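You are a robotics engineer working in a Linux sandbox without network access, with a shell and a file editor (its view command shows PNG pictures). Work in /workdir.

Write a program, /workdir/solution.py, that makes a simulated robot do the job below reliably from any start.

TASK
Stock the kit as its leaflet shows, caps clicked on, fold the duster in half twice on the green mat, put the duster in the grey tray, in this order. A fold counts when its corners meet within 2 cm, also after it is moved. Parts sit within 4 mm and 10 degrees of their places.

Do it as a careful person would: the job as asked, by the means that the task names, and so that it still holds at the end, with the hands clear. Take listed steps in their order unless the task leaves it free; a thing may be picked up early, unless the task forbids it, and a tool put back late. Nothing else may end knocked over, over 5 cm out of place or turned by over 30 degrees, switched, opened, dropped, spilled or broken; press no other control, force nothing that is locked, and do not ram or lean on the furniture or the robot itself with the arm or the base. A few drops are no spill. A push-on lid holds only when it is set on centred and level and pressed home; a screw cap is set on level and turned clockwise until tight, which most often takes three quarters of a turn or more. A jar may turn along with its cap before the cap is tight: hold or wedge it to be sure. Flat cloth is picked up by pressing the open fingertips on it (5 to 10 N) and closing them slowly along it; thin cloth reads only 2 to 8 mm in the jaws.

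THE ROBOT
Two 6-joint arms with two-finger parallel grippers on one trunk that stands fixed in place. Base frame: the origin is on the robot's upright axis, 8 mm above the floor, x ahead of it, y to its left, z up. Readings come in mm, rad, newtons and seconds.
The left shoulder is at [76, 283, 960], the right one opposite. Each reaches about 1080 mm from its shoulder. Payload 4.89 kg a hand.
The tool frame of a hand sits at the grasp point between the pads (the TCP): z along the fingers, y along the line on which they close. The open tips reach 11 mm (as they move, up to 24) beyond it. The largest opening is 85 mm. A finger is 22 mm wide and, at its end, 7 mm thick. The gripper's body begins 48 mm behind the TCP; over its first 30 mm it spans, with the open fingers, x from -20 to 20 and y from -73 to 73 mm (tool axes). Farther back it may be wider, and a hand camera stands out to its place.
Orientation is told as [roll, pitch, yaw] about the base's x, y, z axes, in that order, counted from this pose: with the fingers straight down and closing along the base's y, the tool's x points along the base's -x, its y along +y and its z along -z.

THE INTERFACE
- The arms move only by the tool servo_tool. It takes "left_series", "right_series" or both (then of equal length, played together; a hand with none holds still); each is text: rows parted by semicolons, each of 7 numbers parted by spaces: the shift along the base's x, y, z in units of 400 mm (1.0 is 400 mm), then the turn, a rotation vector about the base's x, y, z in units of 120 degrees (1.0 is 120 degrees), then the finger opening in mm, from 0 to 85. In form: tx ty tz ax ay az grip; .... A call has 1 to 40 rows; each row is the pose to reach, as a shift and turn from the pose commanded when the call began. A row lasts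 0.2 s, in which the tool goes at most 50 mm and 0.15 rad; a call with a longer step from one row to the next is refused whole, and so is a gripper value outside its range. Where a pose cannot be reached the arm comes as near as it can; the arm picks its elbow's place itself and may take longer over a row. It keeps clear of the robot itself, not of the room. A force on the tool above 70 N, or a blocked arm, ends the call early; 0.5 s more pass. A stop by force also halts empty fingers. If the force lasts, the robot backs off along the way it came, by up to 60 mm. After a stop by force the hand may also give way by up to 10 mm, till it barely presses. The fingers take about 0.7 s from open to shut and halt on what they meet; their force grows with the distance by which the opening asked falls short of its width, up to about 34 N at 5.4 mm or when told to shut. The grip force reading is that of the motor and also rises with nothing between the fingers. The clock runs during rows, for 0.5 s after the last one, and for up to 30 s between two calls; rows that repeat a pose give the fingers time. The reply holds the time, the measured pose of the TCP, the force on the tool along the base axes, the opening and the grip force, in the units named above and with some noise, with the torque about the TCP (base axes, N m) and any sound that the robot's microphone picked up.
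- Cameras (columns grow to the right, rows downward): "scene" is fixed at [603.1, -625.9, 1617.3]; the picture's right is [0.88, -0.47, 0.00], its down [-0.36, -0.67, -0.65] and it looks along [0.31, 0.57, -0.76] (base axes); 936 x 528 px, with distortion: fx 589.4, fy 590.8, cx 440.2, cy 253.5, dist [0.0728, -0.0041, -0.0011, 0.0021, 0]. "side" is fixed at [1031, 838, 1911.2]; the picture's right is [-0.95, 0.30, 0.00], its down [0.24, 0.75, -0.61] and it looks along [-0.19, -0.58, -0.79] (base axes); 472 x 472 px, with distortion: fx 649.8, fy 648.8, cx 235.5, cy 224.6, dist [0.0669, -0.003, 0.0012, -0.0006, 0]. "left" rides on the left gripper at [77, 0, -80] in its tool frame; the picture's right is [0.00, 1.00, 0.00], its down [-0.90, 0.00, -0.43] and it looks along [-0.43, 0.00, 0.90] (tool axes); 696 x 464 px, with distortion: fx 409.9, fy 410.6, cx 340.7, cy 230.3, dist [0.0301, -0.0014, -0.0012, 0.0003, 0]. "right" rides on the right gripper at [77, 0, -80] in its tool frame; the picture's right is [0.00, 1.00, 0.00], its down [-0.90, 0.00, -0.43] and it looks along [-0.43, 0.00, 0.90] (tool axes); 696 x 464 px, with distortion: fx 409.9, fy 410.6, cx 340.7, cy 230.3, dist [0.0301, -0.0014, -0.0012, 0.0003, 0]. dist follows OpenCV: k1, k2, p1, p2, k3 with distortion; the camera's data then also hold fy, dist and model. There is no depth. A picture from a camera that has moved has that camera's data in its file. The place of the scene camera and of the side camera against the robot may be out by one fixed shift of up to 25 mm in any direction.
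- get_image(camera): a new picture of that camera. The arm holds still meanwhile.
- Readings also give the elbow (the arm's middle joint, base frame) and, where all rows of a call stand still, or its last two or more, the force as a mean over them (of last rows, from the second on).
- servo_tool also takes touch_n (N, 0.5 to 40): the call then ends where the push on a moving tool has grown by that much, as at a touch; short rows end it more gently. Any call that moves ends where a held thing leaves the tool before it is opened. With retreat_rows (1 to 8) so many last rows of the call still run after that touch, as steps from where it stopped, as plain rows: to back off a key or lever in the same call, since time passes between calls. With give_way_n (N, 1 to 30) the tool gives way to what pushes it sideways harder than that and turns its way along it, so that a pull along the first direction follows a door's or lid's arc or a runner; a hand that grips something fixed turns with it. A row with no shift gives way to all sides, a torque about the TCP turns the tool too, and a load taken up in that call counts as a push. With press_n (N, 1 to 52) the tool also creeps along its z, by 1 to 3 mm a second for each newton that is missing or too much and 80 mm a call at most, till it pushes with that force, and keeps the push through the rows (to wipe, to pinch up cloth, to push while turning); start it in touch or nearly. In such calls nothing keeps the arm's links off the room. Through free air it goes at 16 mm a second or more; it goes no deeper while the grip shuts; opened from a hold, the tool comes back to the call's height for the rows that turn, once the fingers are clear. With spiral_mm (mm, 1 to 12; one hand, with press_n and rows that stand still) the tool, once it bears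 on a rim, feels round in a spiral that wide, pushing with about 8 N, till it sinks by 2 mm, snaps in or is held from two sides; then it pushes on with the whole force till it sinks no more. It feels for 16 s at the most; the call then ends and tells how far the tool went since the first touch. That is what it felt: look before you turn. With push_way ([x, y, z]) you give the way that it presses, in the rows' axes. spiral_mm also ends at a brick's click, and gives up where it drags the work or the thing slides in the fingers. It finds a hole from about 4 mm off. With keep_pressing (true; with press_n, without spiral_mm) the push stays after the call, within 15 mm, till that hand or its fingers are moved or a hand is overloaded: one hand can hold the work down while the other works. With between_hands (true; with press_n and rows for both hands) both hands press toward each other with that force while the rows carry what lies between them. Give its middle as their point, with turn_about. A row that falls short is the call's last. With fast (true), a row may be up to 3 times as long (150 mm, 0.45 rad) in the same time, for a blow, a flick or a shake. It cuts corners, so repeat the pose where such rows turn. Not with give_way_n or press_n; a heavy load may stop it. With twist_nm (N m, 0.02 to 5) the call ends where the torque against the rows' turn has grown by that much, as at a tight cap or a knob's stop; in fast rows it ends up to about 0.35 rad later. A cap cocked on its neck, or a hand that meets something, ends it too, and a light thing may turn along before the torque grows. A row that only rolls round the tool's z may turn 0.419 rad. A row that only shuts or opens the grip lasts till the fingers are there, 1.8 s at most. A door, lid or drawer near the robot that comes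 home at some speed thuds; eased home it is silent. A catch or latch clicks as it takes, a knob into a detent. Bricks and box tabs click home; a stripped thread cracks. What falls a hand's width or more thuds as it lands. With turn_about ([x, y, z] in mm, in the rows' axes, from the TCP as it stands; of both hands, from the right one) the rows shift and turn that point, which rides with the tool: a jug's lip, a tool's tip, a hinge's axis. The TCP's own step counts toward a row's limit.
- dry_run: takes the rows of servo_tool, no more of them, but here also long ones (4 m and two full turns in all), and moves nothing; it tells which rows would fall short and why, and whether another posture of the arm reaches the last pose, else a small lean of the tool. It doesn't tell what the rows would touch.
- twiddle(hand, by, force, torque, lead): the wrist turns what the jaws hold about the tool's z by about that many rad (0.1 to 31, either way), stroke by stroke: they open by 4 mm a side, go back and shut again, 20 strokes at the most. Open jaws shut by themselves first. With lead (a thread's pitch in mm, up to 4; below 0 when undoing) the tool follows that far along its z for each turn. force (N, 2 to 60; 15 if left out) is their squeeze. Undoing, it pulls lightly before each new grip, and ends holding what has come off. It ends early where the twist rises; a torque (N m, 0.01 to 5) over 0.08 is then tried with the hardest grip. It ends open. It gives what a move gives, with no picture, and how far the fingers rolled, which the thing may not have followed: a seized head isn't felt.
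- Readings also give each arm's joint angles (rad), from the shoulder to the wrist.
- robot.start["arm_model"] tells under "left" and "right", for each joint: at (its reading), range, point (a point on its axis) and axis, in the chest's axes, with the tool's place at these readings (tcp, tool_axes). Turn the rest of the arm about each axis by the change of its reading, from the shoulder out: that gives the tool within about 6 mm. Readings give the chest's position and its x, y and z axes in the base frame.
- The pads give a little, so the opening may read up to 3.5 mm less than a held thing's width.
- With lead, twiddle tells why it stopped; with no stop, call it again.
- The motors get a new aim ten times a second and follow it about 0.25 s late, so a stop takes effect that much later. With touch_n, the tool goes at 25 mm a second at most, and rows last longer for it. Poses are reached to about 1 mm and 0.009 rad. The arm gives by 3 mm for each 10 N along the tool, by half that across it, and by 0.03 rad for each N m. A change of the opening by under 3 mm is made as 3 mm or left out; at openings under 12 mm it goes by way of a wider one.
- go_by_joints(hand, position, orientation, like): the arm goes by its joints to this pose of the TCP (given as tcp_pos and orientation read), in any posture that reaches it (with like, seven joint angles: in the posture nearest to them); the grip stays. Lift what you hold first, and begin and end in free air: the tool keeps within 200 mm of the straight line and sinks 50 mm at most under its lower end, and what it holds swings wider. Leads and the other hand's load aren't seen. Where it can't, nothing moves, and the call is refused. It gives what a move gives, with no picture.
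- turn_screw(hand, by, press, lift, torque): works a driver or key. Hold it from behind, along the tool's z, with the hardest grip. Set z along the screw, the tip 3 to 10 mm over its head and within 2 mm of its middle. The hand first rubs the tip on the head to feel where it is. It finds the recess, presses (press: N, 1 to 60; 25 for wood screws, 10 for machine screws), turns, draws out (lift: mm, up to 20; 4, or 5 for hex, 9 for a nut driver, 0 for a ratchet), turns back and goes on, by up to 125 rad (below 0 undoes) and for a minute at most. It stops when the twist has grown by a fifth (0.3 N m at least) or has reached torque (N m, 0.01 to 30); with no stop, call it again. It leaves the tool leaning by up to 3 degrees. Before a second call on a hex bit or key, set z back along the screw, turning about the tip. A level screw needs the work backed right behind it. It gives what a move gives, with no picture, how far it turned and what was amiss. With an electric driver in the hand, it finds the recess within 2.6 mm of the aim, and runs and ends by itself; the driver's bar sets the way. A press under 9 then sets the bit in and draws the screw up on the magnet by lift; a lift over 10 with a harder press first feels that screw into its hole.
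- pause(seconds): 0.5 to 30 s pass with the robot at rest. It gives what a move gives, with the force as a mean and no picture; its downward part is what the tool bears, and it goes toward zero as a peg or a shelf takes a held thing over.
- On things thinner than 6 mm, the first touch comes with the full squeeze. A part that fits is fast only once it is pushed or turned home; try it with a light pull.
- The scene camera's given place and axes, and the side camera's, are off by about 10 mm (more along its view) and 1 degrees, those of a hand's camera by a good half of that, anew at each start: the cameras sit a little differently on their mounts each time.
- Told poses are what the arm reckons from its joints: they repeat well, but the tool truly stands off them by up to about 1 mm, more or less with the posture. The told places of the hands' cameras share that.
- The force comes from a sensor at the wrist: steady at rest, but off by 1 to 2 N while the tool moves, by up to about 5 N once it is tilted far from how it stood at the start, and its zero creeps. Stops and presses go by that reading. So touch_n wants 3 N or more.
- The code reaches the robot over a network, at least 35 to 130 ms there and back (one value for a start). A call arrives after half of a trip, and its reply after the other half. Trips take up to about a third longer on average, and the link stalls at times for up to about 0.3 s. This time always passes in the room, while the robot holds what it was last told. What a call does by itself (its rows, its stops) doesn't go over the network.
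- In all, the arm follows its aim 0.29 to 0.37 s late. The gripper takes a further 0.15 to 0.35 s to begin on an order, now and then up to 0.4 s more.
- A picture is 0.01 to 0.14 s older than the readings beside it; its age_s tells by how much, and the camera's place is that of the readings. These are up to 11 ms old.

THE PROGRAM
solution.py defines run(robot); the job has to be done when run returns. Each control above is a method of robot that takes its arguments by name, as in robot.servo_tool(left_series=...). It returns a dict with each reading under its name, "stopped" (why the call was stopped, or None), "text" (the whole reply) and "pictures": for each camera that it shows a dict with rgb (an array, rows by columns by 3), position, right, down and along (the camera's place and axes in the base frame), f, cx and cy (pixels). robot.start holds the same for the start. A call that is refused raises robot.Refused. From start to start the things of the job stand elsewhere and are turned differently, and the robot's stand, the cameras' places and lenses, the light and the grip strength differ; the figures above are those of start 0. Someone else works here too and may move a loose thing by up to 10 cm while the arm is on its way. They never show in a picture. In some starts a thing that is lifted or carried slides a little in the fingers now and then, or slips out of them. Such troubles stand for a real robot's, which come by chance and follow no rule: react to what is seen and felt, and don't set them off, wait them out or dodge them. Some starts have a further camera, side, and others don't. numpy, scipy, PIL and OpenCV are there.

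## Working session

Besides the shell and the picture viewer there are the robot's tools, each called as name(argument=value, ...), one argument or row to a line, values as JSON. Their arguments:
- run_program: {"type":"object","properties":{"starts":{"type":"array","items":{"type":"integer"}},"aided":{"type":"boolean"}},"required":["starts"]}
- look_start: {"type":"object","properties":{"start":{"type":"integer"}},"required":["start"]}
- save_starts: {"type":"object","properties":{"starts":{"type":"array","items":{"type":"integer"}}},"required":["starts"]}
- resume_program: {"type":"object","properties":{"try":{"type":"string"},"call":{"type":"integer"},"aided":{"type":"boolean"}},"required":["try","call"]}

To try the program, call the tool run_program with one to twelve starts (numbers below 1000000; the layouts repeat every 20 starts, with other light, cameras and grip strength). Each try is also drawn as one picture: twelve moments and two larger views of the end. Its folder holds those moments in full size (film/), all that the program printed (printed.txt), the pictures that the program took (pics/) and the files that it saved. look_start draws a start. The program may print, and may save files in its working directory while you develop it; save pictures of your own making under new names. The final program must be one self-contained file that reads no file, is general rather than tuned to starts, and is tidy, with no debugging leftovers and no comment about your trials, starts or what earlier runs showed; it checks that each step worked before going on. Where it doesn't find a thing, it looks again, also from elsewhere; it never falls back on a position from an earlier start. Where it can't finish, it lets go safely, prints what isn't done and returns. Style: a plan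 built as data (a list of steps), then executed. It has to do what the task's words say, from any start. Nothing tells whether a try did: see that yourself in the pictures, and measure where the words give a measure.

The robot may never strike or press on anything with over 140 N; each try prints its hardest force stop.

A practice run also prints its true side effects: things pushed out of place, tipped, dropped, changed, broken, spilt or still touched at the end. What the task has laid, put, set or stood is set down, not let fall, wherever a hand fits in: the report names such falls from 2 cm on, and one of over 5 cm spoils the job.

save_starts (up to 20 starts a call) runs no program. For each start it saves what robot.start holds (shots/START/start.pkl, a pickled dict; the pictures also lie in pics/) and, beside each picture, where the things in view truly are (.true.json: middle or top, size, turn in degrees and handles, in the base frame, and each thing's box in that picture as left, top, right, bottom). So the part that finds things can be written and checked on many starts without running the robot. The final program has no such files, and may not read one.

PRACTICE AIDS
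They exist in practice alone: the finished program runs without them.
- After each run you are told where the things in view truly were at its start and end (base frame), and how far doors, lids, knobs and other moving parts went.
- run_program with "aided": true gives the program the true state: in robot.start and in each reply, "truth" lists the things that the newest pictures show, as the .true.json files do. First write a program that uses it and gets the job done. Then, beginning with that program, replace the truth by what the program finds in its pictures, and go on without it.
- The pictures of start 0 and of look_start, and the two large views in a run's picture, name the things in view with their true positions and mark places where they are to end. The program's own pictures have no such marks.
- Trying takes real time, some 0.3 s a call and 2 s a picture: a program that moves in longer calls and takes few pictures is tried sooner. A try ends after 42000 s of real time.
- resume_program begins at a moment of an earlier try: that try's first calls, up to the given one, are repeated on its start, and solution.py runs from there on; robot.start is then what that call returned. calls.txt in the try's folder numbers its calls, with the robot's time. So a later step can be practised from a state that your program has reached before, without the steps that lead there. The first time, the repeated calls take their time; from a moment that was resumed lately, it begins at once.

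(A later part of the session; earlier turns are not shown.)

run_program(
  starts=[3004,3006,3007,3009,3011,3014,3016,3018,3025,3035,3041,3053],
)

```text
start 3004: the program ran to its end; ended at 351 s after 250 calls; force stops 0; side effects: none; picture: runs/078_start3004/film.png
truly, at the start (base frame, mm): contact cleaner bottle middle [959.0, 324.0, 765.0], turned -121.0 degrees; screen cleaner bottle middle [609.0, 290.0, 765.0], turned 22.0 degrees; swab tube middle [709.0, 342.0, 765.0], turned -177.0 degrees; soft brush middle [809.0, 297.0, 783.0], turned -117.0 degrees; brass brush middle [863.0, 270.0, 783.0], turned -117.0 degrees; contact pen middle [916.0, 243.0, 780.0], turned -117.0 degrees; bottle cap middle [891.0, 402.0, 734.0], turned 32.0 degrees; bottle cap middle [1132.0, 198.0, 734.0], turned 37.0 degrees; bottle cap middle [726.0, 431.0, 734.0], turned -23.0 degrees; pen cap middle [824.0, 389.0, 734.0], turned -76.0 degrees; duster middle [567.0, -215.0, 728.0], its own corners [[462.0, -7.0, 727.0], [352.0, -315.0, 727.0], [672.0, -416.0, 727.0], [771.0, -132.0, 727.0]], 96% lying open; green mat top [557.0, -221.0, 726.0], turned -122.0 degrees; grey tray top [691.0, 119.0, 729.0], turned -122.0 degrees; small microphone middle [834.0, 519.0, 740.0], turned -125.0 degrees; brush holder middle [863.0, 270.0, 739.0], turned -117.0 degrees; cleaning kit middle [719.0, 102.0, 745.0], turned -122.0 degrees
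truly, at the end (base frame, mm): contact cleaner bottle middle [868.0, 119.0, 773.0], turned -133.0 degrees; screen cleaner bottle middle [843.0, 80.0, 773.0], turned 58.0 degrees; swab tube middle [821.0, 44.0, 773.0], turned -129.0 degrees; soft brush middle [809.0, 297.0, 783.0], turned -117.0 degrees; brass brush middle [863.0, 270.0, 783.0], turned -117.0 degrees; contact pen middle [916.0, 243.0, 780.0], turned -117.0 degrees; bottle cap middle [843.0, 80.0, 810.0], turned 50.0 degrees; bottle cap middle [1132.0, 198.0, 734.0], turned 37.0 degrees; bottle cap middle [868.0, 119.0, 810.0], turned -18.0 degrees; pen cap middle [824.0, 389.0, 734.0], turned -76.0 degrees; duster middle [567.0, -215.0, 728.0], its own corners [[462.0, -7.0, 727.0], [352.0, -315.0, 727.0], [672.0, -416.0, 727.0], [771.0, -132.0, 727.0]], 96% lying open; green mat top [557.0, -221.0, 726.0], turned -122.0 degrees; grey tray top [691.0, 119.0, 729.0], turned -122.0 degrees
Setback in the step 'fit the bottle cap at socket 3': there is no way to grasp the bottle cap
Setback in the step 'fit the bottle cap at socket 3': there is no way to grasp the bottle cap
Setback in the step 'fit the bottle cap at socket 3': there is no way to grasp the bottle cap
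Setback in the step 'fit the bottle cap at socket 3': there is no way to grasp the bottle cap
Not done: fit the bottle cap at socket 3; fit the red brush at socket 4; fit the yellow brush at socket 5; fit the pen at socket 6; fit the pen cap at socket 6; find the duster; fold the duster in half; fold the duster in half again; lay the duster in the tray.

start 3006: the program ran to its end; ended at 673 s after 397 calls; force stops 0; side effects: none; picture: runs/078_start3006/film.png
truly, at the start (base frame, mm): contact cleaner bottle middle [486.0, 418.0, 774.0], turned -43.0 degrees; screen cleaner bottle middle [599.0, 381.0, 774.0], turned -76.0 degrees; swab tube middle [594.0, 468.0, 774.0], turned -179.0 degrees; soft brush middle [688.0, 391.0, 792.0], turned -73.0 degrees; brass brush middle [746.0, 409.0, 792.0], turned -73.0 degrees; contact pen middle [803.0, 426.0, 789.0], turned -73.0 degrees; bottle cap middle [674.0, 492.0, 743.0], turned 137.0 degrees; bottle cap middle [506.0, 471.0, 743.0], turned -166.0 degrees; bottle cap middle [501.0, 352.0, 743.0], turned -113.0 degrees; pen cap middle [771.0, 532.0, 743.0], turned -152.0 degrees; duster middle [679.0, -145.0, 737.0], its own corners [[480.0, -22.0, 736.0], [548.0, -343.0, 736.0], [873.0, -261.0, 736.0], [809.0, 33.0, 736.0]], 96% lying open; green mat top [676.0, -158.0, 735.0], turned -87.0 degrees; grey tray top [592.0, 198.0, 738.0], turned -87.0 degrees; cleaning kit middle [624.0, 200.0, 754.0], turned -87.0 degrees; small microphone middle [592.0, 614.0, 749.0], turned -85.0 degrees; small microphone middle [481.0, 608.0, 749.0], turned -90.0 degrees
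truly, at the end (base frame, mm): contact cleaner bottle middle [737.0, 299.0, 782.0], turned -61.0 degrees; screen cleaner bottle middle [740.0, 254.0, 782.0], turned -154.0 degrees; swab tube middle [741.0, 212.0, 782.0], turned 79.0 degrees; soft brush middle [743.0, 178.0, 794.0], turned -157.0 degrees; brass brush middle [745.0, 146.0, 794.0], turned -145.0 degrees; contact pen middle [747.0, 110.0, 791.0], turned -159.0 degrees; bottle cap middle [737.0, 299.0, 820.0], turned 77.0 degrees; bottle cap middle [740.0, 254.0, 820.0], turned 117.0 degrees; bottle cap middle [741.0, 212.0, 820.0], turned 109.0 degrees; pen cap middle [747.0, 110.0, 833.0], turned -77.0 degrees; duster middle [583.0, 189.0, 742.0], its own corners [[516.0, 101.0, 739.0], [514.0, 97.0, 744.0], [519.0, 98.0, 743.0], [521.0, 99.0, 741.0]], 26% lying open; green mat top [676.0, -158.0, 735.0], turned -87.0 degrees; grey tray top [592.0, 198.0, 738.0], turned -87.0 degrees; small microphone middle [481.0, 608.0, 749.0], turned -90.0 degrees; spare battery pack middle [459.0, 727.0, 777.0], turned -87.0 degrees; spare battery pack middle [511.0, 730.0, 777.0], turned -87.0 degrees
The job is done.

start 3007: the program ran to its end; ended at 754 s after 448 calls; force stops 0; side effects: none; picture: runs/078_start3007/film.png
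truly, at the start (base frame, mm): contact cleaner bottle middle [684.0, 343.0, 783.0], turned -180.0 degrees; screen cleaner bottle middle [878.0, 428.0, 783.0], turned -48.0 degrees; swab tube middle [793.0, 368.0, 783.0], turned 138.0 degrees; soft brush middle [706.0, 282.0, 801.0], turned -99.0 degrees; brass brush middle [765.0, 272.0, 801.0], turned -99.0 degrees; contact pen middle [824.0, 263.0, 798.0], turned -99.0 degrees; bottle cap middle [630.0, 353.0, 752.0], turned 55.0 degrees; bottle cap middle [723.0, 391.0, 752.0], turned -125.0 degrees; bottle cap middle [550.0, 418.0, 752.0], turned -56.0 degrees; pen cap middle [858.0, 322.0, 752.0], turned -59.0 degrees; duster middle [606.0, -241.0, 745.0], its own corners [[437.0, -81.0, 745.0], [438.0, -408.0, 744.0], [773.0, -395.0, 745.0], [770.0, -93.0, 744.0]], 97% lying open; green mat top [604.0, -227.0, 744.0], turned -99.0 degrees; grey tray top [598.0, 138.0, 747.0], turned -99.0 degrees; small microphone middle [687.0, 545.0, 758.0], turned -97.0 degrees; cleaning kit middle [630.0, 133.0, 763.0], turned -99.0 degrees; small microphone middle [577.0, 563.0, 758.0], turned -102.0 degrees
truly, at the end (base frame, mm): contact cleaner bottle middle [762.0, 207.0, 791.0], turned 162.0 degrees; screen cleaner bottle middle [754.0, 162.0, 791.0], turned -139.0 degrees; swab tube middle [748.0, 120.0, 791.0], turned 37.0 degrees; soft brush middle [742.0, 86.0, 803.0], turned 176.0 degrees; brass brush middle [737.0, 54.0, 803.0], turned -172.0 degrees; contact pen middle [731.0, 19.0, 800.0], turned 179.0 degrees; bottle cap middle [762.0, 207.0, 828.0], turned 85.0 degrees; bottle cap middle [754.0, 162.0, 828.0], turned 177.0 degrees; bottle cap middle [748.0, 120.0, 828.0], turned -145.0 degrees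; pen cap middle [731.0, 19.0, 842.0], turned -178.0 degrees; duster middle [591.0, 127.0, 750.0], its own corners [[506.0, 54.0, 748.0], [506.0, 51.0, 753.0], [511.0, 51.0, 751.0], [512.0, 51.0, 750.0]], 26% lying open; green mat top [604.0, -227.0, 744.0], turned -99.0 degrees; grey tray top [598.0, 138.0, 747.0], turned -99.0 degrees; small microphone middle [577.0, 563.0, 758.0], turned -102.0 degrees; spare battery pack middle [581.0, 683.0, 786.0], turned -99.0 degrees; spare battery pack middle [633.0, 675.0, 786.0], turned -99.0 degrees
Setback in the step 'fit the bottle cap at socket 2': the bottle cap is not in the jaws
The job is done.

start 3009: the program ran to its end; ended at 689 s after 393 calls; force stops 0; side effects: none; picture: runs/078_start3009/film.png
truly, at the start (base frame, mm): contact cleaner bottle middle [551.0, 515.0, 773.0], turned -86.0 degrees; screen cleaner bottle middle [501.0, 499.0, 773.0], turned 10.0 degrees; swab tube middle [519.0, 392.0, 773.0], turned -78.0 degrees; soft brush middle [656.0, 417.0, 791.0], turned -82.0 degrees; brass brush middle [716.0, 425.0, 791.0], turned -82.0 degrees; contact pen middle [775.0, 434.0, 788.0], turned -82.0 degrees; bottle cap middle [563.0, 398.0, 742.0], turned 105.0 degrees; bottle cap middle [408.0, 427.0, 742.0], turned -106.0 degrees; bottle cap middle [701.0, 535.0, 742.0], turned 58.0 degrees; pen cap middle [391.0, 488.0, 742.0], turned 22.0 degrees; duster middle [684.0, -113.0, 736.0], its own corners [[473.0, -15.0, 735.0], [578.0, -325.0, 735.0], [891.0, -205.0, 735.0], [792.0, 80.0, 735.0]], 96% lying open; green mat top [690.0, -104.0, 734.0], turned -83.0 degrees; grey tray top [583.0, 246.0, 737.0], turned -83.0 degrees; small microphone middle [445.0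, 648.0, 748.0], turned -86.0 degrees; small microphone middle [556.0, 661.0, 748.0], turned -81.0 degrees; brush holder middle [716.0, 425.0, 747.0], turned -82.0 degrees
truly, at the end (base frame, mm): contact cleaner bottle middle [722.0, 358.0, 781.0], turned -139.0 degrees; screen cleaner bottle middle [726.0, 312.0, 781.0], turned -81.0 degrees; swab tube middle [731.0, 270.0, 781.0], turned -170.0 degrees; soft brush middle [735.0, 235.0, 793.0], turned -160.0 degrees; brass brush middle [739.0, 203.0, 793.0], turned -154.0 degrees; contact pen middle [744.0, 168.0, 790.0], turned -159.0 degrees; bottle cap middle [731.0, 270.0, 818.0], turned -28.0 degrees; bottle cap middle [726.0, 312.0, 818.0], turned 177.0 degrees; bottle cap middle [722.0, 358.0, 818.0], turned -21.0 degrees; pen cap middle [744.0, 168.0, 832.0], turned -139.0 degrees; duster middle [579.0, 235.0, 740.0], its own corners [[517.0, 141.0, 738.0], [519.0, 137.0, 743.0], [523.0, 140.0, 742.0], [523.0, 142.0, 740.0]], 26% lying open; green mat top [690.0, -104.0, 734.0], turned -83.0 degrees; grey tray top [583.0, 246.0, 737.0], turned -83.0 degrees; small microphone middle [445.0, 648.0, 748.0], turned -86.0 degrees; small microphone middle [556.0, 661.0, 748.0], turned -81.0 degrees; spare battery pack middle [416.0, 765.0, 776.0], turned -83.0 degrees
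The job is done.

start 3011: the program ran to its end; ended at 810 s after 477 calls; force stops 0; side effects: none; picture: runs/078_start3011/film.png
truly, at the start (base frame, mm): contact cleaner bottle middle [669.0, 621.0, 773.0], turned -77.0 degrees; screen cleaner bottle middle [433.0, 568.0, 773.0], turned 1.0 degrees; swab tube middle [505.0, 443.0, 773.0], turned -102.0 degrees; soft brush middle [621.0, 439.0, 791.0], turned -58.0 degrees; brass brush middle [672.0, 471.0, 791.0], turned -58.0 degrees; contact pen middle [723.0, 503.0, 788.0], turned -58.0 degrees; bottle cap middle [434.0, 512.0, 742.0], turned -92.0 degrees; bottle cap middle [534.0, 544.0, 742.0], turned -16.0 degrees; bottle cap middle [609.0, 572.0, 742.0], turned 38.0 degrees; pen cap middle [611.0, 626.0, 742.0], turned 29.0 degrees; duster middle [755.0, -78.0, 735.0], its own corners [[537.0, 3.0, 735.0], [666.0, -298.0, 734.0], [969.0, -154.0, 734.0], [848.0, 122.0, 734.0]], 97% lying open; green mat top [756.0, -78.0, 733.0], turned -77.0 degrees; grey tray top [611.0, 258.0, 737.0], turned -77.0 degrees; small microphone middle [429.0, 642.0, 748.0], turned -80.0 degrees; small microphone middle [538.0, 667.0, 748.0], turned -75.0 degrees; spare battery pack middle [437.0, 767.0, 776.0], turned -77.0 degrees
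truly, at the end (base frame, mm): contact cleaner bottle middle [735.0, 383.0, 781.0], turned -101.0 degrees; screen cleaner bottle middle [746.0, 339.0, 781.0], turned -102.0 degrees; swab tube middle [756.0, 298.0, 781.0], turned 168.0 degrees; soft brush middle [763.0, 264.0, 793.0], turned -131.0 degrees; brass brush middle [771.0, 233.0, 793.0], turned -130.0 degrees; contact pen middle [779.0, 198.0, 790.0], turned -135.0 degrees; bottle cap middle [756.0, 298.0, 818.0], turned -172.0 degrees; bottle cap middle [735.0, 383.0, 818.0], turned -72.0 degrees; bottle cap middle [746.0, 339.0, 818.0], turned -59.0 degrees; duster middle [607.0, 250.0, 740.0], its own corners [[561.0, 150.0, 738.0], [557.0, 146.0, 742.0], [561.0, 148.0, 741.0], [565.0, 150.0, 739.0]], 26% lying open; green mat top [756.0, -78.0, 733.0], turned -77.0 degrees; grey tray top [611.0, 258.0, 737.0], turned -77.0 degrees; small microphone middle [429.0, 642.0, 748.0], turned -80.0 degrees; small microphone middle [538.0, 667.0, 748.0], turned -75.0 degrees; spare battery pack middle [386.0, 755.0, 776.0], turned -77.0 degrees; spare battery pack middle [437.0, 767.0, 776.0], turned -77.0 degrees
Setback in the step 'fit the teal bottle at socket 2': the teal bottle is not where it was
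Setback in the step 'fit the teal bottle at socket 2': the teal bottle is not in the jaws
The job is done.

start 3014: the program ran to its end; ended at 702 s after 410 calls; force stops 0; side effects: none; picture: runs/078_start3014/film.png
truly, at the start (base frame, mm): contact cleaner bottle middle [538.0, 260.0, 778.0], turned 92.0 degrees; screen cleaner bottle middle [615.0, 291.0, 778.0], turned -157.0 degrees; swab tube middle [932.0, 198.0, 778.0], turned -75.0 degrees; soft brush middle [700.0, 261.0, 796.0], turned -134.0 degrees; brass brush middle [744.0, 220.0, 796.0], turned -134.0 degrees; contact pen middle [787.0, 179.0, 793.0], turned -134.0 degrees; bottle cap middle [859.0, 192.0, 747.0], turned -73.0 degrees; bottle cap middle [627.0, 356.0, 747.0], turned -21.0 degrees; bottle cap middle [497.0, 128.0, 747.0], turned 77.0 degrees; pen cap middle [739.0, 336.0, 747.0], turned -98.0 degrees; duster middle [607.0, -305.0, 740.0], its own corners [[459.0, -125.0, 740.0], [419.0, -450.0, 739.0], [753.0, -479.0, 739.0], [788.0, -179.0, 739.0]], 96% lying open; green mat top [599.0, -330.0, 738.0], turned -105.0 degrees; grey tray top [628.0, 35.0, 742.0], turned -105.0 degrees; brush holder middle [744.0, 220.0, 752.0], turned -134.0 degrees; cleaning kit middle [659.0, 27.0, 758.0], turned -105.0 degrees; small microphone middle [754.0, 431.0, 752.0], turned -103.0 degrees
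truly, at the end (base frame, mm): contact cleaner bottle middle [796.0, 87.0, 786.0], turned 81.0 degrees; screen cleaner bottle middle [785.0, 44.0, 786.0], turned 118.0 degrees; swab tube middle [774.0, 3.0, 786.0], turned -171.0 degrees; soft brush middle [766.0, -31.0, 798.0], turned 136.0 degrees; brass brush middle [757.0, -62.0, 798.0], turned 154.0 degrees; contact pen middle [748.0, -97.0, 795.0], turned 137.0 degrees; bottle cap middle [796.0, 87.0, 823.0], turned -127.0 degrees; bottle cap middle [785.0, 44.0, 823.0], turned -98.0 degrees; bottle cap middle [774.0, 3.0, 823.0], turned 11.0 degrees; pen cap middle [748.0, -97.0, 836.0], turned -167.0 degrees; duster middle [619.0, 30.0, 745.0], its own corners [[534.0, -37.0, 743.0], [527.0, -39.0, 747.0], [531.0, -40.0, 745.0], [536.0, -39.0, 744.0]], 26% lying open; green mat top [599.0, -330.0, 738.0], turned -105.0 degrees; grey tray top [628.0, 35.0, 742.0], turned -105.0 degrees; small microphone middle [646.0, 459.0, 752.0], turned -108.0 degrees; spare battery pack middle [712.0, 566.0, 781.0], turned -105.0 degrees; spare battery pack middle [762.0, 553.0, 781.0], turned -105.0 degrees
The job is done.

start 3016: the program ran to its end; ended at 789 s after 485 calls; force stops 0; side effects: none; picture: runs/078_start3016/film.png
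truly, at the start (base frame, mm): contact cleaner bottle middle [683.0, 311.0, 769.0], turned -150.0 degrees; screen cleaner bottle middle [835.0, 400.0, 769.0], turned 3.0 degrees; swab tube middle [979.0, 285.0, 769.0], turned 10.0 degrees; soft brush middle [781.0, 259.0, 787.0], turned -94.0 degrees; brass brush middle [840.0, 255.0, 787.0], turned -94.0 degrees; contact pen middle [900.0, 251.0, 784.0], turned -94.0 degrees; bottle cap middle [718.0, 427.0, 738.0], turned -1.0 degrees; bottle cap middle [713.0, 383.0, 738.0], turned 153.0 degrees; bottle cap middle [619.0, 307.0, 738.0], turned -80.0 degrees; pen cap middle [809.0, 332.0, 738.0], turned -10.0 degrees; duster middle [706.0, -277.0, 731.0], its own corners [[535.0, -119.0, 731.0], [540.0, -446.0, 730.0], [875.0, -428.0, 730.0], [868.0, -127.0, 730.0]], 97% lying open; green mat top [707.0, -277.0, 729.0], turned -99.0 degrees; grey tray top [700.0, 89.0, 733.0], turned -99.0 degrees; small microphone middle [677.0, 513.0, 744.0], turned -102.0 degrees; small microphone middle [788.0, 496.0, 744.0], turned -97.0 degrees; spare battery pack middle [681.0, 634.0, 772.0], turned -99.0 degrees
truly, at the end (base frame, mm): contact cleaner bottle middle [863.0, 159.0, 777.0], turned -162.0 degrees; screen cleaner bottle middle [856.0, 113.0, 777.0], turned -78.0 degrees; swab tube middle [849.0, 71.0, 777.0], turned 88.0 degrees; soft brush middle [843.0, 37.0, 789.0], turned -178.0 degrees; brass brush middle [839.0, 6.0, 789.0], turned 176.0 degrees; contact pen middle [833.0, -30.0, 786.0], turned -22.0 degrees; bottle cap middle [849.0, 71.0, 814.0], turned -102.0 degrees; bottle cap middle [863.0, 159.0, 814.0], turned 58.0 degrees; bottle cap middle [856.0, 113.0, 814.0], turned -140.0 degrees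; pen cap middle [833.0, -30.0, 828.0], turned -121.0 degrees; duster middle [693.0, 79.0, 736.0], its own corners [[611.0, 7.0, 734.0], [607.0, 3.0, 738.0], [612.0, 0.0, 737.0], [616.0, 1.0, 735.0]], 26% lying open; green mat top [707.0, -277.0, 729.0], turned -99.0 degrees; grey tray top [700.0, 89.0, 733.0], turned -99.0 degrees; spare battery pack middle [681.0, 634.0, 772.0], turned -99.0 degrees; small microphone middle [677.0, 513.0, 744.0], turned -102.0 degrees; spare battery pack middle [733.0, 626.0, 772.0], turned -99.0 degrees
Setback in the step 'fit the bottle cap at socket 2': the bottle cap is not in its place
The job is done.

start 3018: the program ran to its end; ended at 715 s after 429 calls; force stops 0; side effects: none; picture: runs/078_start3018/film.png
truly, at the start (base frame, mm): contact cleaner bottle middle [480.0, 579.0, 772.0], turned 156.0 degrees; screen cleaner bottle middle [450.0, 515.0, 772.0], turned 2.0 degrees; swab tube middle [609.0, 620.0, 772.0], turned -115.0 degrees; soft brush middle [535.0, 520.0, 790.0], turned -93.0 degrees; brass brush middle [595.0, 517.0, 790.0], turned -93.0 degrees; contact pen middle [655.0, 514.0, 787.0], turned -93.0 degrees; bottle cap middle [356.0, 443.0, 741.0], turned 29.0 degrees; bottle cap middle [484.0, 642.0, 741.0], turned -59.0 degrees; bottle cap middle [719.0, 585.0, 741.0], turned 129.0 degrees; pen cap middle [746.0, 482.0, 741.0], turned 56.0 degrees; duster middle [649.0, -12.0, 734.0], its own corners [[436.0, 83.0, 734.0], [546.0, -226.0, 733.0], [858.0, -101.0, 733.0], [755.0, 182.0, 733.0]], 96% lying open; green mat top [645.0, -25.0, 732.0], turned -81.0 degrees; grey tray top [522.0, 319.0, 736.0], turned -81.0 degrees; brush holder middle [595.0, 517.0, 746.0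], turned -93.0 degrees; small microphone middle [365.0, 714.0, 747.0], turned -84.0 degrees; cleaning kit middle [554.0, 324.0, 752.0], turned -81.0 degrees
truly, at the end (base frame, mm): contact cleaner bottle middle [655.0, 436.0, 780.0], turned 178.0 degrees; screen cleaner bottle middle [662.0, 391.0, 780.0], turned 59.0 degrees; swab tube middle [669.0, 350.0, 780.0], turned 138.0 degrees; soft brush middle [675.0, 316.0, 792.0], turned 177.0 degrees; brass brush middle [680.0, 284.0, 792.0], turned -170.0 degrees; contact pen middle [686.0, 248.0, 789.0], turned 177.0 degrees; bottle cap middle [669.0, 350.0, 817.0], turned -37.0 degrees; bottle cap middle [655.0, 436.0, 817.0], turned -49.0 degrees; bottle cap middle [662.0, 391.0, 817.0], turned 174.0 degrees; pen cap middle [686.0, 248.0, 831.0], turned -102.0 degrees; duster middle [517.0, 313.0, 739.0], its own corners [[465.0, 215.0, 737.0], [463.0, 211.0, 742.0], [467.0, 212.0, 740.0], [470.0, 214.0, 738.0]], 26% lying open; green mat top [645.0, -25.0, 732.0], turned -81.0 degrees; grey tray top [522.0, 319.0, 736.0], turned -81.0 degrees; brush holder middle [595.0, 517.0, 746.0], turned -93.0 degrees; small microphone middle [476.0, 732.0, 747.0], turned -79.0 degrees; small microphone middle [365.0, 714.0, 747.0], turned -84.0 degrees
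The job is done.

start 3025: the program ran to its end; ended at 716 s after 429 calls; force stops 0; side effects: none; picture: runs/078_start3025/film.png
truly, at the start (base frame, mm): contact cleaner bottle middle [786.0, 231.0, 768.0], turned 11.0 degrees; screen cleaner bottle middle [932.0, 5.0, 768.0], turned 143.0 degrees; swab tube middle [862.0, 59.0, 768.0], turned 100.0 degrees; soft brush middle [796.0, 15.0, 786.0], turned -120.0 degrees; brass brush middle [848.0, -15.0, 786.0], turned -120.0 degrees; contact pen middle [900.0, -45.0, 783.0], turned -120.0 degrees; bottle cap middle [579.0, 52.0, 737.0], turned 127.0 degrees; bottle cap middle [950.0, 86.0, 737.0], turned -17.0 degrees; bottle cap middle [773.0, 97.0, 737.0], turned -143.0 degrees; pen cap middle [712.0, 82.0, 737.0], turned 11.0 degrees; duster middle [533.0, -455.0, 730.0], its own corners [[430.0, -246.0, 730.0], [317.0, -554.0, 729.0], [637.0, -657.0, 729.0], [738.0, -373.0, 729.0]], 97% lying open; green mat top [533.0, -444.0, 728.0], turned -121.0 degrees; grey tray top [664.0, -102.0, 732.0], turned -121.0 degrees; cleaning kit middle [692.0, -119.0, 748.0], turned -121.0 degrees; small microphone middle [803.0, 299.0, 742.0], turned -124.0 degrees
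truly, at the end (base frame, mm): contact cleaner bottle middle [841.0, -100.0, 776.0], turned -32.0 degrees; screen cleaner bottle middle [816.0, -139.0, 776.0], turned -115.0 degrees; swab tube middle [795.0, -175.0, 776.0], turned 76.0 degrees; soft brush middle [777.0, -205.0, 788.0], turned 156.0 degrees; brass brush middle [761.0, -231.0, 788.0], turned -78.0 degrees; contact pen middle [743.0, -262.0, 785.0], turned -84.0 degrees; bottle cap middle [795.0, -175.0, 813.0], turned 68.0 degrees; bottle cap middle [841.0, -100.0, 813.0], turned -59.0 degrees; bottle cap middle [816.0, -139.0, 813.0], turned 97.0 degrees; pen cap middle [743.0, -262.0, 826.0], turned 174.0 degrees; duster middle [652.0, -109.0, 735.0], its own corners [[549.0, -147.0, 732.0], [543.0, -147.0, 737.0], [547.0, -151.0, 735.0], [554.0, -152.0, 734.0]], 26% lying open; green mat top [533.0, -444.0, 728.0], turned -121.0 degrees; grey tray top [664.0, -102.0, 732.0], turned -121.0 degrees
Setback in the step 'fit the bottle cap at socket 1': the bottle cap is not in the jaws
The job is done.

start 3035: the program ran to its end; ended at 684 s after 391 calls; force stops 0; side effects: none; picture: runs/078_start3035/film.png
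truly, at the start (base frame, mm): contact cleaner bottle middle [490.0, 381.0, 769.0], turned -4.0 degrees; screen cleaner bottle middle [425.0, 295.0, 769.0], turned -52.0 degrees; swab tube middle [569.0, 342.0, 769.0], turned 67.0 degrees; soft brush middle [637.0, 391.0, 787.0], turned -89.0 degrees; brass brush middle [697.0, 393.0, 787.0], turned -89.0 degrees; contact pen middle [757.0, 394.0, 784.0], turned -89.0 degrees; bottle cap middle [474.0, 474.0, 738.0], turned 113.0 degrees; bottle cap middle [541.0, 519.0, 738.0], turned 151.0 degrees; bottle cap middle [615.0, 524.0, 738.0], turned -122.0 degrees; pen cap middle [829.0, 468.0, 738.0], turned -83.0 degrees; duster middle [737.0, -159.0, 731.0], its own corners [[529.0, -56.0, 731.0], [625.0, -369.0, 730.0], [942.0, -257.0, 730.0], [850.0, 30.0, 730.0]], 96% lying open; green mat top [726.0, -176.0, 729.0], turned -82.0 degrees; grey tray top [610.0, 171.0, 733.0], turned -82.0 degrees; brush holder middle [697.0, 393.0, 743.0], turned -89.0 degrees; small microphone middle [573.0, 585.0, 744.0], turned -80.0 degrees; small microphone middle [684.0, 601.0, 744.0], turned -78.0 degrees
truly, at the end (base frame, mm): contact cleaner bottle middle [745.0, 286.0, 777.0], turned -6.0 degrees; screen cleaner bottle middle [752.0, 240.0, 777.0], turned -109.0 degrees; swab tube middle [759.0, 198.0, 777.0], turned -17.0 degrees; soft brush middle [763.0, 164.0, 789.0], turned -167.0 degrees; brass brush middle [768.0, 132.0, 789.0], turned -157.0 degrees; contact pen middle [772.0, 97.0, 786.0], turned -162.0 degrees; bottle cap middle [745.0, 286.0, 814.0], turned 41.0 degrees; bottle cap middle [759.0, 198.0, 814.0], turned 64.0 degrees; bottle cap middle [752.0, 240.0, 814.0], turned 166.0 degrees;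 pen cap middle [772.0, 97.0, 828.0], turned -73.0 degrees; duster middle [606.0, 163.0, 736.0], its own corners [[549.0, 69.0, 734.0], [546.0, 65.0, 738.0], [551.0, 65.0, 737.0], [555.0, 67.0, 735.0]], 26% lying open; green mat top [726.0, -176.0, 729.0], turned -82.0 degrees; grey tray top [610.0, 171.0, 733.0], turned -82.0 degrees; small microphone middle [462.0, 569.0, 744.0], turned -85.0 degrees; spare battery pack middle [430.0, 686.0, 772.0], turned -82.0 degrees; spare battery pack middle [481.0, 693.0, 772.0], turned -82.0 degrees
The job is done.

start 3041: the program ran to its end; ended at 699 s after 414 calls; force stops 0; side effects: none; picture: runs/078_start3041/film.png
truly, at the start (base frame, mm): contact cleaner bottle middle [646.0, 390.0, 768.0], turned 19.0 degrees; screen cleaner bottle middle [588.0, 285.0, 768.0], turned 105.0 degrees; swab tube middle [881.0, 356.0, 768.0], turned 166.0 degrees; soft brush middle [819.0, 258.0, 786.0], turned -74.0 degrees; brass brush middle [877.0, 275.0, 786.0], turned -74.0 degrees; contact pen middle [934.0, 292.0, 783.0], turned -74.0 degrees; bottle cap middle [919.0, 400.0, 737.0], turned -77.0 degrees; bottle cap middle [824.0, 367.0, 737.0], turned 92.0 degrees; bottle cap middle [639.0, 239.0, 737.0], turned 87.0 degrees; pen cap middle [742.0, 327.0, 737.0], turned 158.0 degrees; duster middle [906.0, -242.0, 731.0], its own corners [[698.0, -139.0, 730.0], [795.0, -451.0, 730.0], [1111.0, -340.0, 730.0], [1019.0, -52.0, 730.0]], 96% lying open; green mat top [893.0, -259.0, 729.0], turned -83.0 degrees; grey tray top [782.0, 90.0, 732.0], turned -83.0 degrees; small microphone middle [640.0, 490.0, 743.0], turned -86.0 degrees; spare battery pack middle [610.0, 607.0, 771.0],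 turned -83.0 degrees; spare battery pack middle [661.0, 614.0, 771.0], turned -83.0 degrees
truly, at the end (base frame, mm): contact cleaner bottle middle [919.0, 202.0, 776.0], turned 1.0 degrees; screen cleaner bottle middle [925.0, 157.0, 776.0], turned 39.0 degrees; swab tube middle [930.0, 115.0, 776.0], turned 118.0 degrees; soft brush middle [934.0, 81.0, 788.0], turned -152.0 degrees; brass brush middle [938.0, 50.0, 788.0], turned -158.0 degrees; contact pen middle [944.0, 14.0, 785.0], turned -49.0 degrees; bottle cap middle [925.0, 157.0, 813.0], turned -131.0 degrees; bottle cap middle [919.0, 202.0, 813.0], turned 49.0 degrees; bottle cap middle [930.0, 115.0, 813.0], turned 50.0 degrees; pen cap middle [944.0, 14.0, 827.0], turned -144.0 degrees; duster middle [774.0, 84.0, 736.0], its own corners [[715.0, -8.0, 733.0], [703.0, -6.0, 741.0], [710.0, -11.0, 735.0], [716.0, -5.0, 735.0]], 26% lying open; green mat top [893.0, -259.0, 729.0], turned -83.0 degrees; grey tray top [782.0, 90.0, 732.0], turned -83.0 degrees; small microphone middle [640.0, 490.0, 743.0], turned -86.0 degrees; tall battery pack middle [764.0, 627.0, 790.0], turned -83.0 degrees; battery holder middle [739.0, 624.0, 744.0], turned -83.0 degrees
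The job is done.

start 3053: the program ran to its end; ended at 637 s after 383 calls; force stops 0; side effects: none; picture: runs/078_start3053/film.png
truly, at the start (base frame, mm): contact cleaner bottle middle [743.0, 351.0, 775.0], turned 115.0 degrees; screen cleaner bottle middle [592.0, 304.0, 775.0], turned -23.0 degrees; swab tube middle [883.0, 256.0, 775.0], turned -154.0 degrees; soft brush middle [730.0, 189.0, 793.0], turned -97.0 degrees; brass brush middle [790.0, 182.0, 793.0], turned -97.0 degrees; contact pen middle [849.0, 174.0, 790.0], turned -97.0 degrees; bottle cap middle [699.0, 265.0, 744.0], turned 20.0 degrees; bottle cap middle [566.0, 374.0, 744.0], turned 105.0 degrees; bottle cap middle [575.0, 222.0, 744.0], turned -23.0 degrees; pen cap middle [801.0, 246.0, 744.0], turned -173.0 degrees; duster middle [630.0, -329.0, 737.0], its own corners [[462.0, -168.0, 737.0], [461.0, -495.0, 736.0], [796.0, -483.0, 736.0], [795.0, -182.0, 736.0]], 97% lying open; green mat top [631.0, -329.0, 735.0], turned -100.0 degrees; grey tray top [631.0, 37.0, 739.0], turned -100.0 degrees; small microphone middle [617.0, 462.0, 750.0], turned -103.0 degrees; small microphone middle [727.0, 442.0, 750.0], turned -98.0 degrees; brush holder middle [790.0, 182.0, 749.0], turned -97.0 degrees
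truly, at the end (base frame, mm): contact cleaner bottle middle [796.0, 103.0, 783.0], turned 79.0 degrees; screen cleaner bottle middle [787.0, 58.0, 783.0], turned -106.0 degrees; swab tube middle [780.0, 17.0, 783.0], turned 110.0 degrees; soft brush middle [773.0, -18.0, 795.0], turned -175.0 degrees; brass brush middle [768.0, -49.0, 795.0], turned -164.0 degrees; contact pen middle [762.0, -84.0, 792.0], turned 163.0 degrees; bottle cap middle [796.0, 103.0, 820.0], turned -26.0 degrees; bottle cap middle [780.0, 17.0, 820.0], turned 15.0 degrees; bottle cap middle [787.0, 58.0, 820.0], turned -89.0 degrees; pen cap middle [762.0, -84.0, 834.0], turned -132.0 degrees; duster middle [621.0, 32.0, 742.0], its own corners [[536.0, -40.0, 740.0], [534.0, -43.0, 744.0], [539.0, -44.0, 743.0], [544.0, -42.0, 741.0]], 26% lying open; green mat top [631.0, -329.0, 735.0], turned -100.0 degrees; grey tray top [631.0, 37.0, 739.0], turned -100.0 degrees; spare battery pack middle [623.0, 582.0, 778.0], turned -100.0 degrees; spare battery pack middle [674.0, 573.0, 778.0], turned -100.0 degrees; small microphone middle [617.0, 462.0, 750.0], turned -103.0 degrees
The job is done.
```

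```bash
cd /workdir/runs; for d in 078_*; do echo "${d: -4}: $(cat $d/printed.txt | cut -c1-170 | paste -sd'|')"; done
```

```text
3004: Setback in the step 'fit the bottle cap at socket 3': there is no way to grasp the bottle cap|Setback in the step 'fit the bottle cap at socket 3': there is no way to grasp the bottle cap|Setback in the step 'fit the bottle cap at socket 3': there is no way to grasp the bottle cap|Setback in the step 'fit the bottle cap at socket 3': there is no way to grasp the bottle cap|Not done: fit the bottle cap at socket 3; fit the red brush at socket 4; fit the yellow brush at socket 5; fit the pen at socket 6; fit the pen cap at socket 6; find the 
3006: The job is done.
3007: Setback in the step 'fit the bottle cap at socket 2': the bottle cap is not in the jaws|The job is done.
3009: The job is done.
3011: Setback in the step 'fit the teal bottle at socket 2': the teal bottle is not where it was|Setback in the step 'fit the teal bottle at socket 2': the teal bottle is not in the jaws|The job is done.
3014: The job is done.
3016: Setback in the step 'fit the bottle cap at socket 2': the bottle cap is not in its place|The job is done.
3018: The job is done.
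3025: Setback in the step 'fit the bottle cap at socket 1': the bottle cap is not in the jaws|The job is done.
3035: The job is done.
3041: The job is done.
3053: The job is done.
```

```bash
cd /workdir && md5sum solution.py && ls runs | tail -15 && ls runs/078_start3011 runs/078_start3011/film runs/078_start3011/pics | head -120 && cat runs/078_start3011/printed.txt
```

```text
9f09037f70f655696ad9c08c93b12620  solution.py
075_start2019
076_start2005
077_start1016
078_start3004
078_start3006
078_start3007
078_start3009
078_start3011
078_start3014
078_start3016
078_start3018
078_start3025
078_start3035
078_start3041
078_start3053
runs/078_start3011:
calls.txt
film
film.png
pics
printed.txt
solution.py

runs/078_start3011/film:
00_0s.png
01_31s.png
02_57s.png
03_127s.png
04_162s.png
05_209s.png
06_260s.png
07_324s.png
08_408s.png
09_536s.png
10_682s.png
11_810s.png

runs/078_start3011/pics:
000_left.json
000_left.png
000_right.json
000_right.png
000_scene.json
000_scene.png
000_side.json
000_side.png
005_left.json
005_left.png
010_right.json
010_right.png
014_right.json
014_right.png
017_right.json
017_right.png
022_left.json
022_left.png
026_left.json
026_left.png
029_left.json
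029_left.png
033_left.json
033_left.png
037_left.json
037_left.png
040_left.json
040_left.png
044_left.json
044_left.png
047_left.json
047_left.png
051_left.json
051_left.png
055_left.json
055_left.png
058_left.json
058_left.png
062_left.json
062_left.png
073_left.json
073_left.png
085_left.json
085_left.png
089_left.json
089_left.png
092_left.json
092_left.png
097_left.json
097_left.png
100_left.json
100_left.png
103_left.json
103_left.png
107_left.json
107_left.png
110_left.json
110_left.png
113_left.json
113_left.png
117_left.json
117_left.png
121_left.json
121_left.png
124_left.json
124_left.png
128_left.json
128_left.png
131_left.json
131_left.png
142_left.json
142_left.png
146_left.json
146_left.png
149_left.json
149_left.png
152_left.json
152_left.png
155_left.json
155_left.png
159_left.json
159_left.png
162_left.json
162_left.png
166_left.json
166_left.png
176_left.json
176_left.png
184_left.json
184_left.png
188_left.json
188_left.png
198_left.json
198_left.png
206_left.json
206_left.png
209_left.json
Setback in the step 'fit the teal bottle at socket 2': the teal bottle is not where it was
Setback in the step 'fit the teal bottle at socket 2': the teal bottle is not in the jaws
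The job is done.
```

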